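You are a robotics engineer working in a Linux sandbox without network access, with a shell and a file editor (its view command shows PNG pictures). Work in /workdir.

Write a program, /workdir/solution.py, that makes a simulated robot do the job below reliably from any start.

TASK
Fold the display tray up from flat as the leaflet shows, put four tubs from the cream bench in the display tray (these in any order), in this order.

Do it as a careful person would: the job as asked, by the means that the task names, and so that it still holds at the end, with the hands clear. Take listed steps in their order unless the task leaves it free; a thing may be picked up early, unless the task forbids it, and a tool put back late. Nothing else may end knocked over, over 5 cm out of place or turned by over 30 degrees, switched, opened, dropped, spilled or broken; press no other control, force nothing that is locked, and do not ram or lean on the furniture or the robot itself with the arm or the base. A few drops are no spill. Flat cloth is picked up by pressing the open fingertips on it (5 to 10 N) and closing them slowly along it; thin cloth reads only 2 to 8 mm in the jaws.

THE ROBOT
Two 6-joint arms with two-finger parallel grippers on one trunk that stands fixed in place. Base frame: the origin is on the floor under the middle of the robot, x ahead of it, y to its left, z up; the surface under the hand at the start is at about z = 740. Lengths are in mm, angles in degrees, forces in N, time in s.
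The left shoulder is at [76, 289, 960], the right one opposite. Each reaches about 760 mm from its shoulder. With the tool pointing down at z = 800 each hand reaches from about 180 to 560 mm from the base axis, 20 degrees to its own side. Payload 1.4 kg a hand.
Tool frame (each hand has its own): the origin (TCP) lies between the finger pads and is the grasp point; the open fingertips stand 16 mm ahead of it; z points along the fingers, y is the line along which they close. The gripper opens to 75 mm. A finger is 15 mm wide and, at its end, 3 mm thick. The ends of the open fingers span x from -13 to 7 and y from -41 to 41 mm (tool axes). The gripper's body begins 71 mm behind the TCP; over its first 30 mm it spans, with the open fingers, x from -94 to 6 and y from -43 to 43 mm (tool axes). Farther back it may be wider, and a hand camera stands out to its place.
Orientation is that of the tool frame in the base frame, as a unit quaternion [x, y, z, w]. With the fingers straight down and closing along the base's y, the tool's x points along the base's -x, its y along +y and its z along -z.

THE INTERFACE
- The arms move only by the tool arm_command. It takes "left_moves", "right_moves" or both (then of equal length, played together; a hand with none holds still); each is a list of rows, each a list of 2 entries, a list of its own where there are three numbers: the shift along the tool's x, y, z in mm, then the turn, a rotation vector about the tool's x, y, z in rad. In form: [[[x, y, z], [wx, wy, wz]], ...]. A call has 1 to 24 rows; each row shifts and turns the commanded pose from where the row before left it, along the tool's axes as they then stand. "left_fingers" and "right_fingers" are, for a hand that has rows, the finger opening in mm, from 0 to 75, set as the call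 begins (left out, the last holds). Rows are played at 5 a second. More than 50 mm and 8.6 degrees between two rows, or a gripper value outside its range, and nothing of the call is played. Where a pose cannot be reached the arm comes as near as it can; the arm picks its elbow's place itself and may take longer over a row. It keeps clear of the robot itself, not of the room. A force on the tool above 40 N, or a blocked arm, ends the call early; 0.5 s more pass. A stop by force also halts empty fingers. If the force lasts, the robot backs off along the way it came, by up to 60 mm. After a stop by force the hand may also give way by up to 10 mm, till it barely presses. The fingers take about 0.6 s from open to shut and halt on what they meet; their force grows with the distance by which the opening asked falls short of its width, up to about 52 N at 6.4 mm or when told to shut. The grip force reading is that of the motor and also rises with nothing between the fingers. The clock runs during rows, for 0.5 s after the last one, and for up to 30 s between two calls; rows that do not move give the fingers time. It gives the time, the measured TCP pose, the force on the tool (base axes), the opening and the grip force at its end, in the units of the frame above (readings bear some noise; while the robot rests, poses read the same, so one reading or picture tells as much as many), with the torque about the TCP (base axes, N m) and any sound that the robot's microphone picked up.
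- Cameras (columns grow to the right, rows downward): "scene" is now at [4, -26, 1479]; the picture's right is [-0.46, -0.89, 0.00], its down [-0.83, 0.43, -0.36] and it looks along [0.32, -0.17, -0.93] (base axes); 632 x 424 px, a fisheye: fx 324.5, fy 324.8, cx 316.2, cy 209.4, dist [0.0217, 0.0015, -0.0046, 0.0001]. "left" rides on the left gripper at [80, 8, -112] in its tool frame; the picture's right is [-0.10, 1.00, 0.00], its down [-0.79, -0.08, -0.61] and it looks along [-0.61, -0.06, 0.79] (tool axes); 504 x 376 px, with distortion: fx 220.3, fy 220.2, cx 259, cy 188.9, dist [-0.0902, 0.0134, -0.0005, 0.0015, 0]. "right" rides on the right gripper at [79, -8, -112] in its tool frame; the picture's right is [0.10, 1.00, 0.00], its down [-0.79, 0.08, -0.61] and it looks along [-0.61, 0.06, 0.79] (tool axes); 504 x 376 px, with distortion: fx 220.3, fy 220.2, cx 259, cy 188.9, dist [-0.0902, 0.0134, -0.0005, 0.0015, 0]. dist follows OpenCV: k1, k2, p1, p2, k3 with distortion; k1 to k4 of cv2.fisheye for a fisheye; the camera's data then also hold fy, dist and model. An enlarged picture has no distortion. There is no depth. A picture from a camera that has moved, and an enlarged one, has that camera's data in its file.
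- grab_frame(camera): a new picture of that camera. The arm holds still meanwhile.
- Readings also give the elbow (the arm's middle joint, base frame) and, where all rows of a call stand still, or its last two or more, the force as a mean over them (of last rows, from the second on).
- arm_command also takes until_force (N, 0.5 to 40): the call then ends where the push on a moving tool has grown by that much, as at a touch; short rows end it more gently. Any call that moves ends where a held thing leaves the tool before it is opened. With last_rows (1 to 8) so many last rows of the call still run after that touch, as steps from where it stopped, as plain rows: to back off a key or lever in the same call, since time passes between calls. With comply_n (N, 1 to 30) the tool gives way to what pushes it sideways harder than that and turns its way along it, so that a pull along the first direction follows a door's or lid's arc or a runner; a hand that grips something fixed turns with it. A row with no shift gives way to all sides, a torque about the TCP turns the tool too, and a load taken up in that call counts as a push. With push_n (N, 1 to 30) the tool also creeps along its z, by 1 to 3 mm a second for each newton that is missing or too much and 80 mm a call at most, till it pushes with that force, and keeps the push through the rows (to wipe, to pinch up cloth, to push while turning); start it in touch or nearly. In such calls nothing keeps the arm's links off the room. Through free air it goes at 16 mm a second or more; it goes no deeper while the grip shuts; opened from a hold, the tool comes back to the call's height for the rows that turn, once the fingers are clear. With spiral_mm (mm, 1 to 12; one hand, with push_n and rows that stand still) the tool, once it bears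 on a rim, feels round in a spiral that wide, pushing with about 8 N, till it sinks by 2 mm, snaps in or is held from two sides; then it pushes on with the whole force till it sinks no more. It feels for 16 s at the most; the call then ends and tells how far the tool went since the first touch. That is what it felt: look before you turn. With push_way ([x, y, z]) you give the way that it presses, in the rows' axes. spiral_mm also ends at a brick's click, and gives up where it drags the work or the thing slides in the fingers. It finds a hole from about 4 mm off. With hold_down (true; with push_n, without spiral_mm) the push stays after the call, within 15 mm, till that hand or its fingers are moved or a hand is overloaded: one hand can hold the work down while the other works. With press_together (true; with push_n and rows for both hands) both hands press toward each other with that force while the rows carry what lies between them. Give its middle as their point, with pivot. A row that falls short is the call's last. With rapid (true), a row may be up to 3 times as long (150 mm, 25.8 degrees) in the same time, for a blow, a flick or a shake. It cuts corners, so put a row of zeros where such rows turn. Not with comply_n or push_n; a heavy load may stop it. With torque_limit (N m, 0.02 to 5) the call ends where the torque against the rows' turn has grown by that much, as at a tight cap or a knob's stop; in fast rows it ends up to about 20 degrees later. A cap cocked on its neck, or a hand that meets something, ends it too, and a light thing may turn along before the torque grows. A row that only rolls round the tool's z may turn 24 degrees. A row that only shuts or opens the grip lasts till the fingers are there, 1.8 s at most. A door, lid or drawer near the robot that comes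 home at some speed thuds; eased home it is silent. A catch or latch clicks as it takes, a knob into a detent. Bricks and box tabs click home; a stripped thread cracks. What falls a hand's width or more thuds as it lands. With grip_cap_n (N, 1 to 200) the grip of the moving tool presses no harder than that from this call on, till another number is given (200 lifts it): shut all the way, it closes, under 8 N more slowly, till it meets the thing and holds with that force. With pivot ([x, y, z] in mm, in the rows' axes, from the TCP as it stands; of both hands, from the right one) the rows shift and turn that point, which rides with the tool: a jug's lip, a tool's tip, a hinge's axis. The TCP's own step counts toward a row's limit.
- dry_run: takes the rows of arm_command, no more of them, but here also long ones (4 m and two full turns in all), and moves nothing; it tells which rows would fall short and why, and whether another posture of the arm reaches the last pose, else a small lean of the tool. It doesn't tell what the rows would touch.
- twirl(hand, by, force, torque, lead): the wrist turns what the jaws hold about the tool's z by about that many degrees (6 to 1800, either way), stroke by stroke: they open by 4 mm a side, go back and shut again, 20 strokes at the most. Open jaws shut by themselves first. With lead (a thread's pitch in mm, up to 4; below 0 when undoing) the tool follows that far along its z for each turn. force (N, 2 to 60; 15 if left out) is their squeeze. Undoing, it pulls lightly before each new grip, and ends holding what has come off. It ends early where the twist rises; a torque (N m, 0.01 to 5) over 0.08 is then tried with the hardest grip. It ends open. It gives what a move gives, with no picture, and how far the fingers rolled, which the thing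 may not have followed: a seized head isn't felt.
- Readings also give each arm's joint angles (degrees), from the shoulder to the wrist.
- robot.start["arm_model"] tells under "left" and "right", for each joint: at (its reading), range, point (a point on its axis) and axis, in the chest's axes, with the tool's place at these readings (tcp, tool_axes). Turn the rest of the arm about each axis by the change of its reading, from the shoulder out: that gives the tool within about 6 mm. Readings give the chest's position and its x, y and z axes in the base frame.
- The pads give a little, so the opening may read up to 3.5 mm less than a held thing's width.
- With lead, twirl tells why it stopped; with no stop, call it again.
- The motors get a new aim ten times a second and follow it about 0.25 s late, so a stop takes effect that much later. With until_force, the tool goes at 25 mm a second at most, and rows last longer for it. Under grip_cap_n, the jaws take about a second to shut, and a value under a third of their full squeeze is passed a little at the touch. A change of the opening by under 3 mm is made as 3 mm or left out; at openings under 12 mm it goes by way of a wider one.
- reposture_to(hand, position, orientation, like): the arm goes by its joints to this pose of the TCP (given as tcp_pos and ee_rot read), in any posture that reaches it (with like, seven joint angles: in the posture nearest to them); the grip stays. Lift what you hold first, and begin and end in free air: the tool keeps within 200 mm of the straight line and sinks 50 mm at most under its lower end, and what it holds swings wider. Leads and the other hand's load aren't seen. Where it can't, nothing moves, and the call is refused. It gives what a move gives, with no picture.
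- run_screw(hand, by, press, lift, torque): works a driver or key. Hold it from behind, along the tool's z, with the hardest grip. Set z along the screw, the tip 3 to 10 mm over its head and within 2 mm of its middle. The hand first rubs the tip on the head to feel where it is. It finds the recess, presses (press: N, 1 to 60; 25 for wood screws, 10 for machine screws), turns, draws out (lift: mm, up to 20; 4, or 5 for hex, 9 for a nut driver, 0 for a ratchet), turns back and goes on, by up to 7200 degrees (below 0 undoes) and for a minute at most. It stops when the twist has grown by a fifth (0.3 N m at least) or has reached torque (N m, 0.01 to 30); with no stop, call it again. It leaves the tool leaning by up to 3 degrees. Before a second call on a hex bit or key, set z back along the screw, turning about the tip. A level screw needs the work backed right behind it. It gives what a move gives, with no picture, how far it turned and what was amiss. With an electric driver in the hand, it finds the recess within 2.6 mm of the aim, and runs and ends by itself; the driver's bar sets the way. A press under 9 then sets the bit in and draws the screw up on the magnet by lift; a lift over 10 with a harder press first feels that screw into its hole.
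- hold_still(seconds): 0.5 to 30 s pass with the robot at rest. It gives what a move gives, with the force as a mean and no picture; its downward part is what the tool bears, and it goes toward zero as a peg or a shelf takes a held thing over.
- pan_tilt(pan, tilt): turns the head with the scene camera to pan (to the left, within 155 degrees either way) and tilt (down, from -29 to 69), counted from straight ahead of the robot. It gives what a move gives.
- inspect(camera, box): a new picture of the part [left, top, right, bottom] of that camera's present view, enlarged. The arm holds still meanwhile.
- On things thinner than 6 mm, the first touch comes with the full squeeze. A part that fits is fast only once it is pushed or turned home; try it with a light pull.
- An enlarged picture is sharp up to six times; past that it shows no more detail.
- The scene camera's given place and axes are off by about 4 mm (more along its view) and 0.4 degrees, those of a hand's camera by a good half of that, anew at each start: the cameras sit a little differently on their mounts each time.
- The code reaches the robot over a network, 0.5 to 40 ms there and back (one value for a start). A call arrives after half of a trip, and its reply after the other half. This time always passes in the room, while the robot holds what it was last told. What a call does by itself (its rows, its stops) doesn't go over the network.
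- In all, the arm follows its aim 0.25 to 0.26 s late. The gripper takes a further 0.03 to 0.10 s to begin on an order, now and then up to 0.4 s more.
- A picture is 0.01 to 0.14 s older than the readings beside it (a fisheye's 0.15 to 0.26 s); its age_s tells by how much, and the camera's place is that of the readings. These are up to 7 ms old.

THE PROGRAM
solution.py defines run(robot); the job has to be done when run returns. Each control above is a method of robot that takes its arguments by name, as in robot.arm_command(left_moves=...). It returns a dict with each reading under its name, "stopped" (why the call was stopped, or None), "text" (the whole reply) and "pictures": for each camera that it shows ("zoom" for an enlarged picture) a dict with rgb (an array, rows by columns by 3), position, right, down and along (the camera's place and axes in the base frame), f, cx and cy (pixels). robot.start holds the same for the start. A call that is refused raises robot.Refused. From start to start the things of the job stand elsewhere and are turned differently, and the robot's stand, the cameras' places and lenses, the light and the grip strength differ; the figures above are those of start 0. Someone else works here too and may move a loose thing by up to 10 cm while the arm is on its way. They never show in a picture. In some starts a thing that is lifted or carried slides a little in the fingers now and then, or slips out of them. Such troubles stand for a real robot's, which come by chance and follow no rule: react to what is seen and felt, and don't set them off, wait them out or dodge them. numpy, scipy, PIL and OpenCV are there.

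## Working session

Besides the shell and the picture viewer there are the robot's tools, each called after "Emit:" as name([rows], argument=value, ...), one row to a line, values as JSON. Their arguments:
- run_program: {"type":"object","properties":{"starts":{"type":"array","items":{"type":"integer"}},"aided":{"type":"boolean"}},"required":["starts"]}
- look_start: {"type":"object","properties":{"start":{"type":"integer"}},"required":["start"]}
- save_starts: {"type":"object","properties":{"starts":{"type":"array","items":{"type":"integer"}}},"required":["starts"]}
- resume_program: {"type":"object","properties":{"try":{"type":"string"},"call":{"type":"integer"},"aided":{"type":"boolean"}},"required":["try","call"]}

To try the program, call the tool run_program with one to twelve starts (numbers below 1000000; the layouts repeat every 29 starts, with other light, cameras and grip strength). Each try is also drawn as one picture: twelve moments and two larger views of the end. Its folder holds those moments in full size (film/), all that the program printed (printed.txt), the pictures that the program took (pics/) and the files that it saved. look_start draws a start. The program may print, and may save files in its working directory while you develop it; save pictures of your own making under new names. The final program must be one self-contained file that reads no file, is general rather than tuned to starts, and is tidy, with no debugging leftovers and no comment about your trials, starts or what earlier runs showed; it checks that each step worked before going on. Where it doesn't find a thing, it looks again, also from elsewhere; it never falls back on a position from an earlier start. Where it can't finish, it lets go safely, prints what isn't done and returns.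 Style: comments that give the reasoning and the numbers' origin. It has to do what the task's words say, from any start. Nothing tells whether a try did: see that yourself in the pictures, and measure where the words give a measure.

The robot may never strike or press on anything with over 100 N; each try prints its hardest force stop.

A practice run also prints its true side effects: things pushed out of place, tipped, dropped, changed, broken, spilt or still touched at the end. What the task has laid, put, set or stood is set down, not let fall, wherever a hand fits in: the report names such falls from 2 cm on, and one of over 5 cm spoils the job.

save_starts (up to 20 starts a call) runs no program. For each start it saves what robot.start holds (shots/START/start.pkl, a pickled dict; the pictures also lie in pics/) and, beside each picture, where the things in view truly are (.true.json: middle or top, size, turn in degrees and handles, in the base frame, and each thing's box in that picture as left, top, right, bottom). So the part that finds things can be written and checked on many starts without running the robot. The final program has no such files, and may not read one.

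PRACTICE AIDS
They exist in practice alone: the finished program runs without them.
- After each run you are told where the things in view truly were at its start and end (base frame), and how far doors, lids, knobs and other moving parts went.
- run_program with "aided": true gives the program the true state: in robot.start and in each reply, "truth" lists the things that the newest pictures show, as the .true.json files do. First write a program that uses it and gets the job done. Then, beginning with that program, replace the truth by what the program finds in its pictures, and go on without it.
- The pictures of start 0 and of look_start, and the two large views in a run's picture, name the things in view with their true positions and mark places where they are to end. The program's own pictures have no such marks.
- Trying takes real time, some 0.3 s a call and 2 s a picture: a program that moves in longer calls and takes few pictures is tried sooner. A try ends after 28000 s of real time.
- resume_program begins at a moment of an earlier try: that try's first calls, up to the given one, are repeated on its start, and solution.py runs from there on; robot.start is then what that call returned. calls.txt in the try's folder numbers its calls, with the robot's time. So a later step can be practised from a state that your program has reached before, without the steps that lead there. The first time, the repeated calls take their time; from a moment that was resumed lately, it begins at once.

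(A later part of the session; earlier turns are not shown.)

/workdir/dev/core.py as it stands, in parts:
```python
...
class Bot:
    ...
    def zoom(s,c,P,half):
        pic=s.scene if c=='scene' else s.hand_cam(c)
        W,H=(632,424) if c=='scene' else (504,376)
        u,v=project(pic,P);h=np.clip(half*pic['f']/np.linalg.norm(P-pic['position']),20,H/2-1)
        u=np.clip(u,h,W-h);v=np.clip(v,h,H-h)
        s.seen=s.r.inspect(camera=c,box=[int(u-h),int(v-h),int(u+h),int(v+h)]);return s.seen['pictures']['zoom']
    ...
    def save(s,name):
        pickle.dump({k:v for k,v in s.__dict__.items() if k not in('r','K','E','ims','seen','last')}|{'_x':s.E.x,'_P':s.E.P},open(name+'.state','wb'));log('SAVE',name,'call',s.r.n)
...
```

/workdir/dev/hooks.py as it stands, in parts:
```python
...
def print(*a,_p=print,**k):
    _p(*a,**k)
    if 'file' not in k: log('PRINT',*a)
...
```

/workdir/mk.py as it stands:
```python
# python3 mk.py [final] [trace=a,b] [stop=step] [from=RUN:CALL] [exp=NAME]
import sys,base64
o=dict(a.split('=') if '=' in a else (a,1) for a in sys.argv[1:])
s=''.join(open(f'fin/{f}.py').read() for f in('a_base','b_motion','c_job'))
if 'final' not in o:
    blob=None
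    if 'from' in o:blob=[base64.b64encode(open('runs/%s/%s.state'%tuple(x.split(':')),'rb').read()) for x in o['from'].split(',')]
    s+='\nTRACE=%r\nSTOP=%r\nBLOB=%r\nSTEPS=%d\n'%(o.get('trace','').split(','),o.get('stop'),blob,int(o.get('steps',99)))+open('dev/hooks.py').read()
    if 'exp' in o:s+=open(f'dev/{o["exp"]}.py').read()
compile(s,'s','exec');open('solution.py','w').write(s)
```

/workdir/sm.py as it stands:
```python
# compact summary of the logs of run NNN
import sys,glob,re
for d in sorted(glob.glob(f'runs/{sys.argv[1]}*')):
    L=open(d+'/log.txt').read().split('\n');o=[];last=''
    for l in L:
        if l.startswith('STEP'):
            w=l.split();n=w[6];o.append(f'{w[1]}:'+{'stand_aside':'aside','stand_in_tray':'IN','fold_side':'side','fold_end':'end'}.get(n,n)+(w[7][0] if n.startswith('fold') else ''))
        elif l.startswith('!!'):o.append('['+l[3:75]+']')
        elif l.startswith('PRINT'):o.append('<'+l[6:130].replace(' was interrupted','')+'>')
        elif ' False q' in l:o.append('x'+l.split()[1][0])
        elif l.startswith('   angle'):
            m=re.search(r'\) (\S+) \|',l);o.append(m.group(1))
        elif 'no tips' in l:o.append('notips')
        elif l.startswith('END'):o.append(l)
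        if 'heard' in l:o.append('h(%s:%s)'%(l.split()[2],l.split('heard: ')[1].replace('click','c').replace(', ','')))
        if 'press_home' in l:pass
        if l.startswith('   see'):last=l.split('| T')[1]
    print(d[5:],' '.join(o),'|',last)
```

```bash
cd /workdir && cat runs/093_start40008/printed.txt | tail -20; ls runs/093_start40008/pics | tail -30; python3 sm.py 093; python3 sm.py 091_start40008; grep -n "see" runs/093_start40008/log.txt | tail -5
```

```text
Done: the tray is folded and locked, and the four tubs stand in it.
402_scene.json
402_scene.png
404_zoom.json
404_zoom.png
410_scene.json
410_scene.png
411_zoom.json
411_zoom.png
412_zoom.json
412_zoom.png
415_right.json
415_right.png
419_scene.json
419_scene.png
424_scene.json
424_scene.png
425_zoom.json
425_zoom.png
426_zoom.json
426_zoom.png
429_left.json
429_left.png
433_scene.json
433_scene.png
438_scene.json
438_scene.png
439_zoom.json
439_zoom.png
440_zoom.json
440_zoom.png
093_start40008 347:IN [put_down stopped in row 6 (right hand): the force on the tool changed by] 365:IN 379:IN 393:None <Done: the tray is folded and locked, and the four tubs stand in it.> END t 621 real 105 |  
091_start40008 7:calibrate 38:aside 50:aside 62:aside 74:aside [put_down stopped in row 2 (right hand): the force on the tool changed by] 89:drag xs 102:drag 112:sider 86 88 80 164:sidel 84 88 79 216:swivel 227:endr h(tuck:cc) 278:endl h(tuck:cc) 329:IN 343:IN [pick a pose is out of reach ["right hand out of reach, approached as far] <stand_in_tray: a pose is out of reach> 357:IN [pick a pose is out of reach ["right hand out of reach, approached as far] <stand_in_tray: a pose is out of reach> 371:IN [pick a pose is out of reach ["right hand out of reach, approached as far] <stand_in_tray: a pose is out of reach> 385:IN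 [pick a pose is out of reach ["right hand out of reach, approached as far] <stand_in_tray: a pose is out of reach> 399:IN [pick a pose is out of reach ["right hand out of reach, approached as far] <stand_in_tray: a pose is out of reach> 413:IN [pick a pose is out of reach ["right hand out of reach, approached as far] <stand_in_tray: a pose is out of reach> 427:IN [pick a pose is out of reach ["right hand out of reach, approached as far] <stand_in_tray: a pose is out of reach> 441:IN [pick a pose is out of reach ["right hand out of reach, approached as far] <stand_in_tray: a pose is out of reach> 455:IN [pick a pose is out of reach ["right hand out of reach, approached as far] <stand_in_tray: a pose is out of reach> 469:IN [pick a pose is out of reach ["right hand out of reach, approached as far] <stand_in_tray: a pose is out of reach> 483:IN [pick a pose is out of reach ["right hand out of reach, approached as far] <stand_in_tray: a pose is out of reach> 497:IN [pick a pose is out of reach ["right hand out of reach, approached as far] <stand_in_tray: a pose is out of reach> 511:IN [pick a pose is out of reach ["right hand out of reach, approached as far] <stand_in_tray: a pose is out of reach> 525:IN [pick a pose is out of reach ["right hand out of reach, approached as far] <stand_in_tray: a pose is out of reach> 539:IN [pick a pose is out of reach ["right hand out of reach, approached as far] <stand_in_tray: a pose is out of reach> 553:IN <Stopped, because stand_in_tray did not succeed. Not done: 3 of the tubs.> END t 848 real 2078 |  
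1:   see scene True q 0.85 m 1 [471.2  21. ] -89.2 [89 83 88 89 84 86 89 90 90 91 90 90] | T 
17:   see scene True q 0.81 m 1 [471.5  21.3] -89.2 [89 83 87 89 84 86 89 90 90 91 90 90] | T 
29:   see scene True q 0.81 m 1 [471.5  21.4] -89.2 [89 83 87 89 84 87 88 90 90 91 90 90] | T 
41:   see scene True q 0.81 m 1 [471.5  21.4] -89.2 [89 83 87 89 84 87 88 90 90 91 90 90] | T 
```

View /workdir/runs/093_start40008/film/00_536s.png

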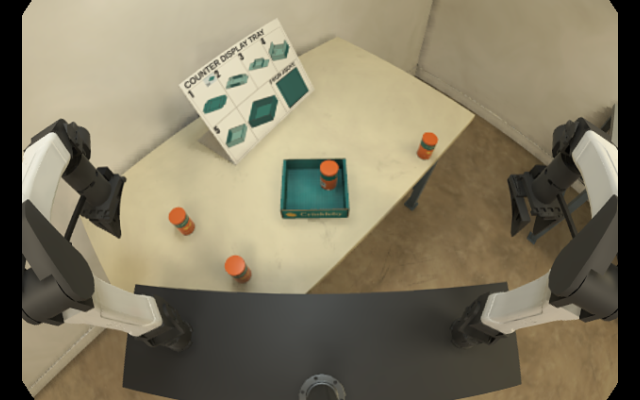

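```bash
cd /workdir && python3 -c "
from PIL import Image
import glob
fs=sorted(glob.glob('runs/093_start40008/pics/*zoom.png'))
print(fs)
ims=[Image.open(f) for f in (fs[0],fs[1],fs[-2],fs[-1])]
print([i.size for i in ims])
W=sum(i.size[0] for i in ims[:2]);H=max(i.size[1] for i in ims[:2])+max(i.size[1] for i in ims[2:])
m=Image.new('RGB',(W,H))
m.paste(ims[0],(0,0));m.paste(ims[1],(ims[0].size[0],0));y=max(i.size[1] for i in ims[:2]);m.paste(ims[2],(0,y));m.paste(ims[3],(ims[2].size[0],y))
m.save('v.png')
"; cat dev/hooks.py | head -120
```

```text
['runs/093_start40008/pics/390_zoom.png', 'runs/093_start40008/pics/393_zoom.png', 'runs/093_start40008/pics/394_zoom.png', 'runs/093_start40008/pics/404_zoom.png', 'runs/093_start40008/pics/411_zoom.png', 'runs/093_start40008/pics/412_zoom.png', 'runs/093_start40008/pics/425_zoom.png', 'runs/093_start40008/pics/426_zoom.png', 'runs/093_start40008/pics/439_zoom.png', 'runs/093_start40008/pics/440_zoom.png']
[(632, 632), (632, 632), (632, 632), (632, 632)]


# ======== development hooks
import sys as _sys,pickle as _pk,time as _time,base64 as _b64,zlib as _zl
np.set_printoptions(precision=1,suppress=True,linewidth=200)
_LOG=open('log.txt','w')
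def log(*a): print(*a,file=_LOG,flush=True)
def print(*a,_p=print,**k):
    _p(*a,**k)
    if 'file' not in k: log('PRINT',*a)
class Count:
    def __init__(s,r,n=0):s.r=r;s.start=r.start;s.n=n;s.Refused=r.Refused;s.truth=[];s.t=0
    def __getattr__(s,k):
        f=getattr(s.r,k)
        def g(**kw):
            s.n+=1;r=f(**kw);s.t=r.get('t',s.t)
            if r.get('pictures'):s.truth=r.get('truth',[])
            if k=='reposture_to':log('reposture',kw['hand'],np.array(r[kw['hand']+'_tcp_pos'])-kw['position'],r['stopped'])
            return r
        return g
def _caller():
    f=_sys._getframe(2)
    while f.f_code.co_name in('play','move','swing','grip','_play','from_hand','insist','shut','lower'):f=f.f_back
    return f.f_code.co_name
def _truth(tubs=False):
    T=JOB.hands.robot.truth;t=[t for t in T if t['name']=='display tray']
    s=' '.join('%s=%.0f'%(''.join(w[0] for w in t['name'][13:].split()),t['now']) for t in sorted(T,key=lambda t:t['name']) if abs(t.get('now',0))>1.6)
    if t:s='(%.0f,%.0f,%.0f|%.0f%s) '%(*t[0]['centre'],wrap(t[0]['yaw'],180),' tilt %s'%t[0]['tilt'] if t[0]['tilt'] else '')+s
    if tubs:s+=' tubs '+' '.join('(%.0f,%.0f,%.0f%s)'%(*t['centre'],' T%s'%t['tilt'] if t['tilt'] else '') for t in T if t['name']=='tub')
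    return s
_IMS=[]
def _snap(tag,cam='scene',P=None,half=130):
    L=JOB.lookout;b=JOB.belief
    if P is None:P=on_bench(b.centre,30)
    pic=L.close_up(P,half) if cam=='scene' else L.picture(cam)
    im=cv2.resize(pic['rgb'],(300,300),interpolation=cv2.INTER_AREA)[...,::-1].copy();cv2.putText(im,tag,(4,16),0,.5,(0,0,255),2);_IMS.append(im)
    k=(len(_IMS)-1)//20;I=_IMS[20*k:];I=I+[I[0]*0]*(-len(I)%5)
    cv2.imwrite('mont%d.png'%k,np.vstack([np.hstack(I[i:i+5]) for i in range(0,len(I),5)]))
    log('   SNAP',len(_IMS)-1,tag,_truth())
QUIET={'park','calibrate','refit_tray','tubs_from','angle_of'}
_count=Counter()
def _play(self,paths,*a,_old=Hands.play,**kw):
    name=_caller();_count[name]+=1
    try:_old(self,paths,*a,**kw)
    except Interrupted as e:
        log('!!',name,e,[l for l in self.reply['text'].split('\n') if 'reach' in l or 'left the' in l]);_line(self,paths,name);_snap('!!'+name);raise
    if name not in QUIET:_line(self,paths,name)
    if name in TRACE:
        h=list(paths)[0];S=Side.facing(self.belief,h);_snap(name,P=S.point(60,0,30),half=110)
def _line(self,paths,name):
    for h in paths:
        S=Side.facing(self.belief,h);A=S.axes;p,R=self.reading(h);z=A.T@self.pose(h)[1][:,2]
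        heard=[l for l in self.reply['text'].split('\n') if l.startswith('heard')]
        log('%4d %5.0f %-11s'%(self.robot.n,self.robot.t,name),h[0],S.place_of(self.pose(h)),'L',np.degrees(np.arcsin([-z[0],z[1]])).round().astype(int),'e',A.T@(p-self.meant[h][0]),'F',(A.T@self.reply[h+'_ft_force']).round().astype(int),'w',self.opening(h),self.reply[h+'_grip_force'],*heard)
Hands.play=_play
def _peek(f,*a,**k):
    v={}
    def prof(fr,ev,arg):
        if ev=='return' and fr.f_code is f.__code__:v.update(fr.f_locals)
        return prof
    _sys.settrace(lambda fr,ev,arg:prof if fr.f_code is f.__code__ else None)
    try:return f(*a,**k),v
    finally:_sys.settrace(None)
def _see(self,pic,hand=None,*a,_old=Belief.see_tray,**k):
    r,v=_peek(_old,self,pic,hand,*a,**k);self.quality=(v['found'],v['surprise']) if 'surprise' in v else (0,0)
    log('   see',hand or 'scene',bool(r),'q %.2f m %.0f'%self.quality,self.centre,'%.1f'%wrap(self.yaw,180),np.degrees(self.tray[3:]).round().astype(int) if self.tray[3:].max()>.01 else '','| T',_truth());return r
Belief.see_tray=_see
def _tips(self,*a,_old=Belief.see_fingertips):
    r=_old(self,*a)
    if not r:log('   no tips',a[1])
    return r
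Belief.see_fingertips=_tips
def _angle(self,name,*a,_old=Lookout.angle_of):
    r=_old(self,name,*a);log('   angle',name,r and round(r),'| T',_truth());return r
Lookout.angle_of=_angle
def _tubs(self,hand,around,_old=Lookout.tubs_from):
    r=_old(self,hand,around);log('   tubs',hand,around,'->',*r,'| T',_truth(True).split('tubs')[1]);return r
Lookout.tubs_from=_tubs
def _locate(self,complete,_old=Lookout.locate_tubs):
    _old(self,complete);log('   found',*self.tubs,'filled',len(self.filled),'| T',_truth(True).split('tubs')[1])
Lookout.locate_tubs=_locate
def _astray(self,pic,_old=Lookout.tray_astray):
    r,v=_peek(_old,self,pic);v['astray'] and log('   astray',v['astray'],r);return r
Lookout.tray_astray=_astray
def stray_orange(pic,points,tubs,_old=stray_orange):
    r=_old(pic,points,tubs)
    if len(points)>100 or not r:log('   stray',r,*tubs)
    return r
def _parts(j):return dict(job=j,belief=j.belief,hands=j.hands,lookout=j.lookout,folder=j.folder,porter=j.porter)
def _save(j,name):
    skip=('robot','belief','hands','lookout','folder','porter','arms','bench','scene','reply')
    d={k:{a:v for a,v in o.__dict__.items() if a not in skip} for k,o in _parts(j).items()}
    d['reply']={k:v for k,v in j.hands.reply.items() if k not in('pictures','truth')};d['start']=j.hands.robot.model
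    d['scene']={**j.lookout.scene,'rgb':np.zeros(j.lookout.scene['rgb'].shape,'u1')};B=j.lookout.bench;d['bench']=(B.edge.round().astype('i2'),B.leaflet.round().astype('i2'));d['n']=j.hands.robot.n
    open('%d.state'%d['n'],'wb').write(_zl.compress(_pk.dumps(d)))
def _next(self,_old=Job.next_step):
    _save(self,'');r=_old(self)
    log('STEP',self.hands.robot.n,'t %.0f'%self.hands.robot.t,'real %.0f'%(_time.time()-_T0),r[0] and r[0].__name__,*r[1:],'site',self.site)
    if r[0] and r[0].__name__==STOP or sum(self.tries.values())>=STEPS:raise SystemExit
    return r
Job.next_step=_next
def _init(self,robot,_old=Job.__init__):
    global JOB;JOB=self
    if not BLOB:robot.model={k:robot.start[k] for k in('arm_model','chest position')};return _old(self,robot)
    d=min((_pk.loads(_zl.decompress(_b64.b64decode(b))) for b in BLOB),key=lambda d:abs(d['reply']['t']-robot.start.get('t',0))+norm(np.subtract(d['reply']['left_joint angles'],robot.start.get('left_joint angles',0))));robot.model=d['start'];robot.start={**d['reply'],**d['start']};robot.n=d['n'];_old(self,robot)
    for k,o in _parts(self).items():o.__dict__.update(d[k])
    L=self.lookout;L.scene=d['scene'];L.bench=B=BenchMap.__new__(BenchMap);B.edge,B.leaflet=(a.astype('f4') for a in d['bench']);B.view=TopView.__new__(TopView)
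    self.hands.adrift=set(d['hands'].get('adrift',()));self.tries.clear();F=self.folder;F.begun=set(F.begun)|{('outer',e) for e in F.__dict__.pop('ends_begun',())}|{w for w in F.folded if w[0]=='wall'}
Job.__init__=_init
_run=run
def run(robot):
    global _T0;_T0=_time.time();robot=Count(robot)
    try:
        if 'experiment' in globals():experiment(Job(robot))
        else:_run(robot)
    except SystemExit:pass
    log('END t %.0f real %.0f'%(robot.t,_time.time()-_T0))
```

View /workdir/v.png

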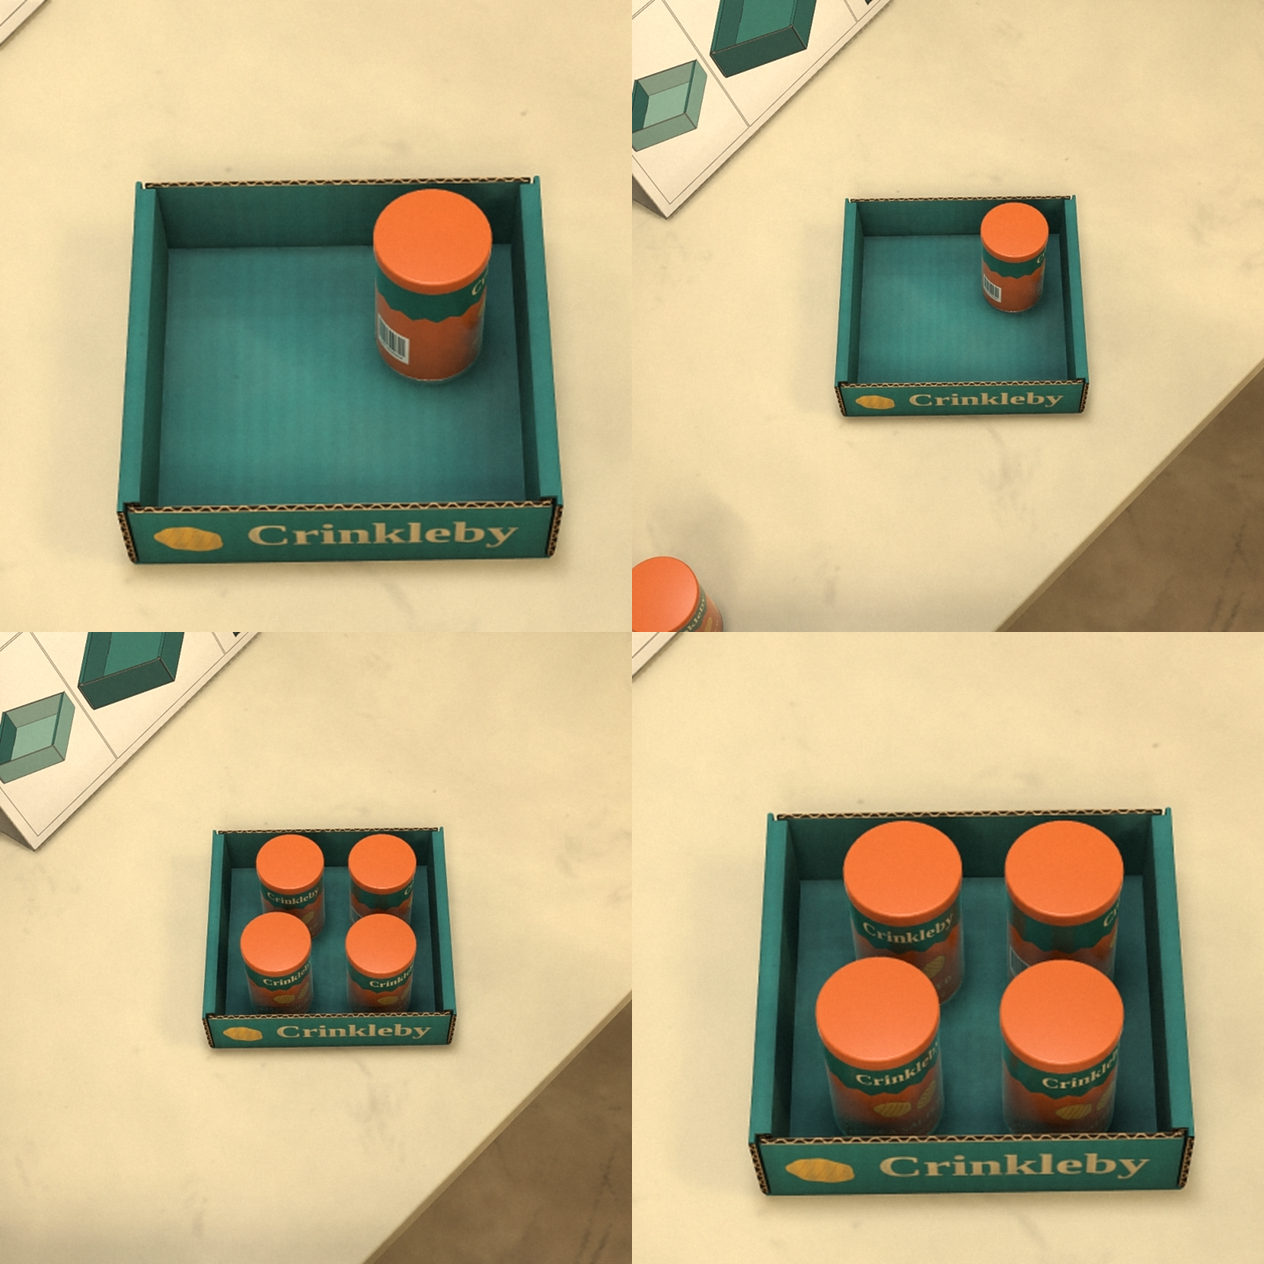

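```bash
cd /workdir && sed -n 1,20p runs/093_start40008/log.txt | cut -c1-260; sed -n '/^class Porter/,/^class Folder/p' fin/c_job.py
```

```text
   see scene True q 0.85 m 1 [471.2  21. ] -89.2 [89 83 88 89 84 86 89 90 90 91 90 90] | T 
   found [357.7 383.2] [ 615.5 -325.9] [229.8 205.1] filled 0 | T  
   stray 0 [498.  -19.7] [357.7 383.2] [ 615.5 -325.9] [229.8 205.1]
STEP 347 t 536 real 8 stand_in_tray site [465.  25.]
 349   544 approach    r [-195.  -238.   122.2] L [29  4] e [ 0.3 -0.2  1. ] F [ 6 -2 -1] w 74.9 0.1
   tubs right [229.8 205.1] -> [224.7 203.6] | T  
 352   548 pick        r [-193.6 -242.7   53.8] L [30  4] e [0.3 0.1 1.7] F [ 5 -1  1] w 74.9 0.1
 353   551 pick        r [-195.2 -242.6   53.4] L [30  4] e [-1.3  0.3  1.3] F [-2  2  2] w 47.0 8.6
 354   555 transfer    r [-41.3  46.6 135.5] L [18 23] e [0.6 3.1 3. ] F [ 6 -6 -2] w 47.0 9.4
!! put_down stopped in row 6 (right hand): the force on the tool changed by as much as was asked; the commanded pose now lies on the row's line, as far along as the tool got []
 356   560 put_down    r [-35.7  36.9  56.7] L [16 22] e [0. 0. 0.] F [ 1 -1  3] w 47.0 8.5
   SNAP 0 !!put_down 
 358   561 put_down    r [-35.6  37.   56.9] L [16 22] e [0.1 0.1 0.2] F [0 1 1] w 60.0 0.1
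 359   562 put_down    r [-42.9  45.8 120.5] L [18 23] e [-1.1  2.3 -0.7] F [ 0  1 -2] w 60.0 0.2
reposture right [-2.7 -2.  -2.2] None
reposture left [ 0.  -0.1  0. ] None
   see scene True q 0.81 m 1 [471.5  21.3] -89.2 [89 83 87 89 84 86 89 90 90 91 90 90] | T 
   found [357.8 383.1] [ 615.5 -326. ] filled 0 | T  
   stray 0 [498.5 -19.7] [498.8  48.1] [357.8 383.1] [ 615.5 -326. ]
STEP 365 t 568 real 45 stand_in_tray site [465.  25.]
class Porter:
    """Carries a tub from one place to another, upright and clear of what is in between."""

    GRIP = 66.0    # the fingertips are then 30 mm down the tub and still above the tray's walls
    HOVER = 135.0  # the open fingertips clear the lids by 39 mm
    SLIDE = 28.0   # as far as a tub can slide down in the fingers without leaving them
    TOUCH = 12     # more than the joints' friction adds to the force on a straight way down
    SQUEEZE = 12   # holds so light a thing well; from about 16 N on its card wall keeps a dent

    def __init__(self, hands, lookout, belief):
        self.hands, self.lookout, self.belief = hands, lookout, belief
        self.failed = []  # hand, place and orientation of each grasp or release that went wrong

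    @contextmanager
    def attempt(self, hand, place, R):
        """Stays on record unless it succeeds, so that the next one is made in another way."""
        self.failed.append((hand, place, R))
        yield
        self.failed.pop()

    def failures_at(self, place):
        return [(hand, R) for hand, where, R in self.failed if norm(where - place) < 30]

    @staticmethod
    def nearness_to_stand(hand, p, R):
        """The robot keeps the TCP and the hand's camera up to 40 mm off its stand, which it takes
        to reach 190 mm ahead and 835 mm up. This is how far either comes into that margin."""
        points = np.array([p, p + R @ MOUNT_PLACE[hand]])
        return max(40 - norm(np.maximum(points[:, ::2] - (190, 835), 0)).min(), 0)

    def grasp_at(self, hand, place, lean, others):
        """The cost and orientation of the best grasp here that has this lean, or None."""
        out = place - self.hands.arms[hand].turret
        failed = [R for by, R in self.failures_at(place) if by == hand]
        options = []
        for turn in range(-60, 61, 10):
            R = rot_z(heading(out) + turn) @ rot_y(-lean) @ DOWN
            if any(degrees_between(R, other) < 25 for other in failed):
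                continue
            # Corners of the open fingers at the height of the lids.
            corners = [place + (R @ [x, y, 0])[:2] for x in (6, -25) for y in (-42, 42)]
            gap = min([norm(corners - other).min() - TUB_RADIUS for other in others] + [25])
            cramped = 25 - gap + self.nearness_to_stand(hand, on_bench(place, self.GRIP), R)
            options.append((0.1 * abs(turn) + 3 * cramped, R))
        for cost, R in sorted(options, key=lambda option: option[0]):
            # 10 mm either way allow for what the close look may still correct.
            aims = [Aim(on_bench(place + unit(out) * shift, height), R) for shift, height
                    in ((10, self.HOVER), (10, self.GRIP), (-10, self.GRIP))]
            if self.hands.reaches(hand, aims):
                return cost, R
        return None

    def walls(self):
        """The corners of whatever card stands up."""
        tray = np.vstack(panel_bodies(self.belief.tray))
        return tray[tray[:, 2] > BENCH + 8, :2]

    def route(self, tub, goal, R, R1, others, offset):
        """Aims along the straight way, high enough that even a tub that slides catches nothing."""
        shares = np.linspace(0, 1, int(norm(goal - tub) / 25) + 2)
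        places = tub + np.outer(shares, goal - tub)
        heights, walls = np.full(len(places), 20.0), self.walls()
        if len(walls):
            heights[norm(places[:, None] - walls).min(1) < 45] = WALL + CARD + self.SLIDE
            heights[norm(places - self.belief.centre) < WALL_CREASE] = WALL + CARD + self.SLIDE
        for other in others:
            # Over the tray only the tub passes the lids; on the bench the fingers do as well.
            heights[norm(places - other) < np.where(heights > WALL, 62, 84)] = TUB_HEIGHT + CARD + self.SLIDE
        heights = maximum_filter1d(heights, 3)
        turns = [rot_z(heading((R1 @ R.T)[:, 0]) * u) for u in shares]
        return [Aim(on_bench(place, height) + turn @ offset, turn @ R)
                for place, height, turn in zip(places, heights, turns)]

    def camera_clear(self, hand, route, others):
        """Whether the hand's camera, 35 mm in radius, misses the tubs and walls by 20 mm."""
        cameras = np.array([aim.p + aim.R @ MOUNT_PLACE[hand] for aim in route])[:, :2]
        if len(self.walls()) and norm(cameras - self.belief.centre).min() < 175:
            return False
        return all(norm(cameras - other).min() > 80 for other in others)

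    def plan(self, hand, tub, goal, others):
        """The most upright grasp that reaches all the way.

        Past a lean of 40 degrees the camera comes down among the tubs, and past 55 to the bench."""
        distance = norm([tub, goal] - self.hands.arms[hand].turret)
        if distance.max() > 700:  # beyond any grasp
            return None
        plans = []
        for lean in range(0, 56 if distance[0] > 600 else 41, 5):
            start = self.grasp_at(hand, tub, lean, others)
            end = start and self.grasp_at(hand, goal, lean, others)
            route = end and self.route(tub, goal, start[1], end[1], others, UP * self.GRIP)
            if route and self.hands.reaches(hand, route) and (
                    lean <= 40 or self.camera_clear(hand, route, others)):
                plans.append((lean + start[0] + end[0], start[1], end[1]))
                if start[0] + end[0] < 10:
                    break
        return min(plans, key=lambda plan: plan[0])[1:] if plans else None

    def carry(self, wishes):
        """Of the tubs and their goals, in the order wished, serves the first that a hand can.

        Where none can in one go, a tub is stood at a stop from which a new grasp gets it there.
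        A carry that has gone wrong comes last, and is repeated as it was only for want of another."""
        if not wishes:
            raise Interrupted("no free place is seen for a tub")
        wishes = sorted(wishes, key=lambda wish: sum(len(self.failures_at(place)) for place in wish))
        for tub, goal in wishes:
            if hand := self.hand_for(tub, tub, goal):
                return self.transfer(hand, tub, goal)
        for stop in sorted(self.stops(), key=lambda stop: norm(stop - wishes[0][0])):
            for tub, goal in wishes[:12]:
                hand = self.hand_for(tub, tub, stop)
                if hand and self.hand_for(tub, stop, goal):
                    return self.transfer(hand, tub, stop)
        if not self.failed:
            raise Interrupted("no hand can carry a tub there")
        self.failed.clear()
        return self.carry(wishes)

    def hand_for(self, tub, start, goal):
        others = self.lookout.other_than(tub)
        if any(norm(goal - other) < 2 * TUB_RADIUS + 6 for other in others):
            return None
        nearest = sorted(HANDS, key=lambda hand: norm(start - self.hands.arms[hand].turret))
        return next((hand for hand in nearest if self.plan(hand, start, goal, others)), None)

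    def stops(self):
        """The free places, on the bench or the flat card, that suit both hands best."""
        places, tray = grid((400, 0), 360, 40), np.vstack(panel_bodies(self.belief.tray))
        free = self.lookout.free_on_bench(places, self.lookout.tubs)
        if len(self.walls()):
            free &= norm(places[:, None] - tray[:, :2]).min(1) > 90
        else:  # well on the card or well off it
            free &= [self.lookout.in_tray(place) or norm(place - tray[:, :2]).min() > 50 for place in places]
        reach = np.array([norm(places[free] - arm.turret) for arm in self.hands.arms.values()])
        return places[free][np.argsort(np.abs(reach - 420).max(0))[:30]]

    def foot(self, place):
        return on_bench(place, CARD if self.lookout.in_tray(place) else 0)

    def transfer(self, hand, tub, goal):
        others = self.lookout.other_than(tub)
        tub, R, R1 = self.approach(hand, tub, goal, others)
        with self.attempt(hand, tub, R):
            offset = self.pick(hand, tub, R)
        try:
            with self.attempt(hand, tub, R), self.attempt(hand, goal, R1):
                self.hands.move({hand: self.route(tub, goal, R, R1, others, offset)}, step=30)
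            if self.lookout.in_tray(goal) and self.lookout.tray_astray(self.lookout.picture("scene")):
                raise Interrupted("the tray has been moved")
            with self.attempt(hand, goal, R1):
                self.put_down(hand, self.foot(goal) + R1 @ R.T @ offset, R1)
        except Interrupted:
            if self.holds_tub(hand):
                self.take_back(hand, self.foot(tub) + offset, R)
            raise

    def approach(self, hand, tub, goal, others):
        """Hovers over the tub and looks, and follows it if it has been moved meanwhile."""
        for _ in range(4):
            plan = self.plan(hand, tub, goal, others)
            if plan is None:
                break
            with self.attempt(hand, tub, plan[0]):
                self.hands.swing({hand: Aim(on_bench(tub, self.HOVER), plan[0])}, fingers={hand: 75})
            seen = [place for place in self.lookout.tubs_from(hand, tub)
                    if all(norm(place - other) > TUB_RADIUS for other in others)]
            if not seen:
                break
            expected, tub = tub, min(seen, key=lambda place: norm(place - tub))
            if norm(tub - expected) < 10:
                return (tub, *plan)
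        raise Interrupted("the tub is not where it was")

    def holds_tub(self, hand):
        return abs(self.hands.opening(hand) - (2 * TUB_RADIUS - 2)) < 6  # the pads give by 2 mm

    def lower(self, hand, aim):
        """Goes down to the aim or to a touch, and returns how far above the aim that has ended.

        Friction can feign a touch, so one that comes well short of the aim is tried again."""
        for _ in range(2):
            with suppress(Touched):
                self.hands.move({hand: aim}, step=15, until_force=self.TOUCH)
            short = self.hands.pose(hand)[0][2] - aim.p[2]
            if short < 6:
                break
        return short

    def pick(self, hand, tub, R):
        """Returns where the TCP is from the middle of the tub's foot."""
        hands = self.hands
        if self.lower(hand, Aim(on_bench(tub, self.GRIP), R)) > 10:
            raise Interrupted("the fingers have met something on their way down")
        hands.grip(hand, 0, force=self.SQUEEZE, rows=3)
        if not self.holds_tub(hand):
            raise Interrupted("the fingers missed the tub")
        offset = hands.pose(hand)[0] - self.foot(tub)
        return offset - R[:, 1] * (offset @ R[:, 1])  # the fingers have centred it between them

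    def put_down(self, hand, p, R):
        """Lets go only with the tub pressed lightly on what it is to stand on."""
        hands = self.hands
        # A tub that has slid in the fingers lands a little early, but one on a wall 48 mm early.
        if self.lower(hand, Aim(p, R, -4 * UP, (0, 0, 0))) > self.SLIDE:
            raise Interrupted("the tub has met something on its way down")
        if not self.holds_tub(hand):
            raise Interrupted("the tub has slipped out")
        hands.grip(hand, 60, rows=2)
        hands.move({hand: Aim(on_bench(p[:2], self.HOVER), R)}, step=20)

    def take_back(self, hand, p, R):
        """Returns a tub to where it came from, over everything else if the arm reaches so high."""
        def over(p, R):
            heights = self.GRIP + np.arange(TUB_HEIGHT + self.SLIDE, 20, -10)
            aims = [Aim(on_bench(p[:2], height), R) for height in heights]
            return next((aim for aim in aims if self.hands.reaches(hand, [aim])), aims[-1])

        self.hands.move({hand: over(*self.hands.pose(hand))}, step=20)
        self.hands.swing({hand: over(p, R)})
        self.put_down(hand, p, R)


# ---------------------------------------------------------------- working the card

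class Folder:
```

```bash
cd /workdir && cp -r fin fin_093 && python3 mk.py
```

```text
(no output)
```

Emit:
run_program(starts=[40013,40014,40015,40016,40017,40018,40019,40020,40021,40022,40023,40037])

```text
start 40013: the program ran to its end; ended at 584 s after 387 calls; force stops 0; side effects: none; picture: runs/094_start40013/film.png
truly, at the start (base frame, mm): display tray middle [503.0, 55.0, 741.0], turned -106.0 degrees; tub middle [391.0, 382.0, 780.0], turned -65.0 degrees; display tray inside top [507.0, 54.0, 743.0], turned -106.0 degrees; tub middle [328.0, 222.0, 780.0], turned -98.0 degrees; tub middle [353.0, -188.0, 780.0], turned -78.0 degrees; tub middle [531.0, -198.0, 780.0], turned -85.0 degrees; display tray right front ear middle [369.0, -32.0, 741.0], turned to 0.0 degrees (shut 90.0, open 0.0); display tray left front ear middle [437.0, 201.0, 741.0], turned to 0.0 degrees (shut 90.0, open 0.0); display tray front wall middle [401.0, 85.0, 741.0], turned to 0.0 degrees (shut 90.0, open 0.0); display tray right inner wall middle [456.0, -105.0, 741.0], turned to 0.0 degrees (shut 90.0, open 0.0); display tray right wall top middle [464.0, -79.0, 741.0], turned to 0.0 degrees (shut 90.0, open 0.0); display tray right outer wall middle [471.0, -53.0, 741.0], turned to 0.0 degrees (shut 90.0, open 0.0); display tray left outer wall middle [534.0, 163.0, 741.0], turned to 0.0 degrees (shut 90.0, open 0.0); display tray left wall top middle [542.0, 189.0, 741.0], turned to 0.0 degrees (shut 90.0, open 0.0); display tray left inner wall middle [550.0, 215.0, 741.0], turned to 0.0 degrees (shut 90.0, open 0.0); display tray right back ear middle [569.0, -91.0, 741.0], turned to 0.0 degrees (shut 90.0, open 0.0)
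truly, at the end (base frame, mm): display tray middle [431.0, -23.0, 741.0], turned -88.0 degrees; tub middle [391.0, 15.0, 783.0], turned -92.0 degrees; display tray inside top [435.0, -23.0, 743.0], turned -88.0 degrees; tub middle [464.0, -59.0, 783.0], turned -65.0 degrees; tub middle [462.0, 9.0, 783.0], turned -51.0 degrees; tub middle [392.0, -53.0, 783.0], turned -106.0 degrees; display tray right front ear middle [388.0, -110.0, 765.0], turned to 89.7 degrees (shut 90.0, open 0.0); display tray right wall top middle [434.0, -109.0, 790.0], turned to 86.3 degrees (shut 90.0, open 0.0); display tray right outer wall middle [434.0, -112.0, 766.0], turned to 89.4 degrees (shut 90.0, open 0.0); display tray right inner wall middle [433.0, -105.0, 766.0], turned to 92.8 degrees (shut 90.0, open 0.0)
truly, parts that move: display tray right front ear turns from 90 (shut) to 0 (open) degrees: 0 at the start, -78.5 to 161.9 on the way, 89.7 at the end; display tray left front ear turns from 90 (shut) to 0 (open) degrees: 0 at the start, -77.6 to 164.8 on the way, 89.7 at the end; display tray front wall turns from 90 (shut) to 0 (open) degrees: 0 at the start, -0.1 to 161.1 on the way, 89.4 at the end; display tray right inner wall turns from 90 (shut) to 0 (open) degrees: 0 at the start, 0 to 110.8 on the way, 92.8 at the end; display tray right wall top turns from 90 (shut) to 0 (open) degrees: 0 at the start, 0 to 99.6 on the way, 86.3 at the end; display tray right outer wall turns from 90 (shut) to 0 (open) degrees: 0 at the start, -0.1 to 92.8 on the way, 89.4 at the end; display tray left outer wall turns from 90 (shut) to 0 (open) degrees: 0 at the start, 0 to 90.6 on the way, 89.4 at the end; display tray left wall top turns from 90 (shut) to 0 (open) degrees: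 0 at the start, -0.1 to 99.9 on the way, 86.7 at the end
Done: the tray is folded and locked, and the four tubs stand in it.

start 40014: the program ran to its end; ended at 574 s after 371 calls; force stops 0; side effects: none; picture: runs/094_start40014/film.png
truly, at the start (base frame, mm): display tray middle [445.0, -43.0, 741.0], turned 117.0 degrees; tub middle [373.0, 314.0, 780.0], turned -72.0 degrees; display tray inside top [441.0, -45.0, 743.0], turned 117.0 degrees; tub middle [371.0, -327.0, 780.0], turned -101.0 degrees; tub middle [573.0, 258.0, 780.0], turned -125.0 degrees; tub middle [516.0, -294.0, 780.0], turned -53.0 degrees; display tray right inner wall middle [368.0, 105.0, 741.0], turned to 0.0 degrees (shut 90.0, open 0.0); display tray right wall top middle [381.0, 81.0, 741.0], turned to 0.0 degrees (shut 90.0, open 0.0); display tray right back ear middle [296.0, 17.0, 741.0], turned to 0.0 degrees (shut 90.0, open 0.0); display tray right outer wall middle [393.0, 57.0, 741.0], turned to 0.0 degrees (shut 90.0, open 0.0); display tray back wall middle [351.0, -92.0, 741.0], turned to 0.0 degrees (shut 90.0, open 0.0); display tray left back ear middle [408.0, -199.0, 741.0], turned to 0.0 degrees (shut 90.0, open 0.0); display tray right front ear middle [482.0, 113.0, 741.0], turned to 0.0 degrees (shut 90.0, open 0.0); display tray left outer wall middle [497.0, -143.0, 741.0], turned to 0.0 degrees (shut 90.0, open 0.0); display tray left wall top middle [509.0, -168.0, 741.0], turned to 0.0 degrees (shut 90.0, open 0.0); display tray left inner wall middle [521.0, -191.0, 741.0], turned to 0.0 degrees (shut 90.0, open 0.0)
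truly, at the end (base frame, mm): display tray middle [438.0, 0.0, 741.0], turned -87.0 degrees; tub middle [470.0, -37.0, 783.0], turned -23.0 degrees; display tray inside top [442.0, 0.0, 743.0], turned -87.0 degrees; tub middle [464.0, 32.0, 783.0], turned -49.0 degrees; tub middle [404.0, 34.0, 783.0], turned -128.0 degrees; tub middle [403.0, -33.0, 783.0], turned -83.0 degrees; display tray right front ear middle [397.0, -87.0, 765.0], turned to 89.7 degrees (shut 90.0, open 0.0); display tray right wall top middle [442.0, -85.0, 789.0], turned to 90.7 degrees (shut 90.0, open 0.0); display tray left front ear middle [389.0, 83.0, 765.0], turned to 89.7 degrees (shut 90.0, open 0.0); display tray right outer wall middle [443.0, -88.0, 766.0], turned to 89.4 degrees (shut 90.0, open 0.0); display tray left wall top middle [434.0, 85.0, 790.0], turned to 90.0 degrees (shut 90.0, open 0.0)
truly, parts that move: display tray right inner wall turns from 90 (shut) to 0 (open) degrees: 0 at the start, 0 to 111.3 on the way, 88.5 at the end; display tray right wall top turns from 90 (shut) to 0 (open) degrees: 0 at the start, 0 to 99.3 on the way, 90.7 at the end; display tray right back ear turns from 90 (shut) to 0 (open) degrees: 0 at the start, -78.2 to 159.6 on the way, 89.6 at the end; display tray right outer wall turns from 90 (shut) to 0 (open) degrees: 0 at the start, 0 to 92.6 on the way, 89.4 at the end; display tray back wall turns from 90 (shut) to 0 (open) degrees: 0 at the start, -0.1 to 161.1 on the way, 89.4 at the end; display tray left back ear turns from 90 (shut) to 0 (open) degrees: 0 at the start, -78.2 to 164.9 on the way, 89.7 at the end; display tray right front ear turns from 90 (shut) to 0 (open) degrees: 0 at the start, -78.8 to 160.4 on the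 way, 89.7 at the end; display tray left outer wall turns from 90 (shut) to 0 (open) degrees: 0 at the start, 0 to 90.5 on the way, 89.4 at the end
Done: the tray is folded and locked, and the four tubs stand in it.

start 40015: the program ran to its end; ended at 648 s after 432 calls; force stops 0; side effects: none; picture: runs/094_start40015/film.png
truly, at the start (base frame, mm): display tray middle [403.0, 10.0, 741.0], turned -101.0 degrees; tub middle [495.0, 258.0, 780.0], turned -127.0 degrees; display tray inside top [407.0, 9.0, 743.0], turned -101.0 degrees; tub middle [494.0, -277.0, 780.0], turned -63.0 degrees; tub middle [329.0, 260.0, 780.0], turned -120.0 degrees; tub middle [326.0, -283.0, 780.0], turned -83.0 degrees; display tray left front ear middle [325.0, 150.0, 741.0], turned to 0.0 degrees (shut 90.0, open 0.0); display tray right front ear middle [277.0, -88.0, 741.0], turned to 0.0 degrees (shut 90.0, open 0.0); display tray right outer wall middle [381.0, -100.0, 741.0], turned to 0.0 degrees (shut 90.0, open 0.0); display tray right wall top middle [375.0, -127.0, 741.0], turned to 0.0 degrees (shut 90.0, open 0.0); display tray right inner wall middle [370.0, -153.0, 741.0], turned to 0.0 degrees (shut 90.0, open 0.0); display tray front wall middle [299.0, 31.0, 741.0], turned to 0.0 degrees (shut 90.0, open 0.0); display tray left outer wall middle [425.0, 120.0, 741.0], turned to 0.0 degrees (shut 90.0, open 0.0); display tray left wall top middle [431.0, 147.0, 741.0], turned to 0.0 degrees (shut 90.0, open 0.0); display tray left inner wall middle [436.0, 173.0, 741.0], turned to 0.0 degrees (shut 90.0, open 0.0); display tray right back ear middle [481.0, -130.0, 741.0], turned to 0.0 degrees (shut 90.0, open 0.0)
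truly, at the end (base frame, mm): display tray middle [441.0, -12.0, 741.0], turned -89.0 degrees; tub middle [404.0, -43.0, 783.0], turned -137.0 degrees; display tray inside top [445.0, -12.0, 743.0], turned -89.0 degrees; tub middle [402.0, 23.0, 783.0], turned -127.0 degrees; tub middle [473.0, -49.0, 783.0], turned -64.0 degrees; tub middle [473.0, 22.0, 783.0], turned -39.0 degrees; display tray right front ear middle [397.0, -98.0, 765.0], turned to 89.7 degrees (shut 90.0, open 0.0); display tray left front ear middle [394.0, 73.0, 765.0], turned to 89.7 degrees (shut 90.0, open 0.0); display tray right wall top middle [442.0, -97.0, 789.0], turned to 91.1 degrees (shut 90.0, open 0.0); display tray left wall top middle [439.0, 74.0, 790.0], turned to 89.1 degrees (shut 90.0, open 0.0)
truly, parts that move: display tray left front ear turns from 90 (shut) to 0 (open) degrees: 0 at the start, -76.7 to 161.6 on the way, 89.7 at the end; display tray right front ear turns from 90 (shut) to 0 (open) degrees: 0 at the start, -77.9 to 161.1 on the way, 89.7 at the end; display tray right outer wall turns from 90 (shut) to 0 (open) degrees: 0 at the start, 0 to 92.4 on the way, 89.4 at the end; display tray right wall top turns from 90 (shut) to 0 (open) degrees: 0 at the start, 0 to 99.8 on the way, 91.1 at the end; display tray right inner wall turns from 90 (shut) to 0 (open) degrees: 0 at the start, 0 to 110.5 on the way, 88 at the end; display tray front wall turns from 90 (shut) to 0 (open) degrees: 0 at the start, -0.1 to 161 on the way, 89.4 at the end; display tray left outer wall turns from 90 (shut) to 0 (open) degrees: 0 at the start, 0 to 90.6 on the way, 89.4 at the end; display tray left wall top turns from 90 (shut) to 0 (open) degrees: 0 at the start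, -0.9 to 99.9 on the way, 89.1 at the end
fold_end was interrupted: the edge of the card does not come up
Done: the tray is folded and locked, and the four tubs stand in it.

start 40016: the program ran to its end; ended at 574 s after 376 calls; force stops 0; side effects: none; picture: runs/094_start40016/film.png
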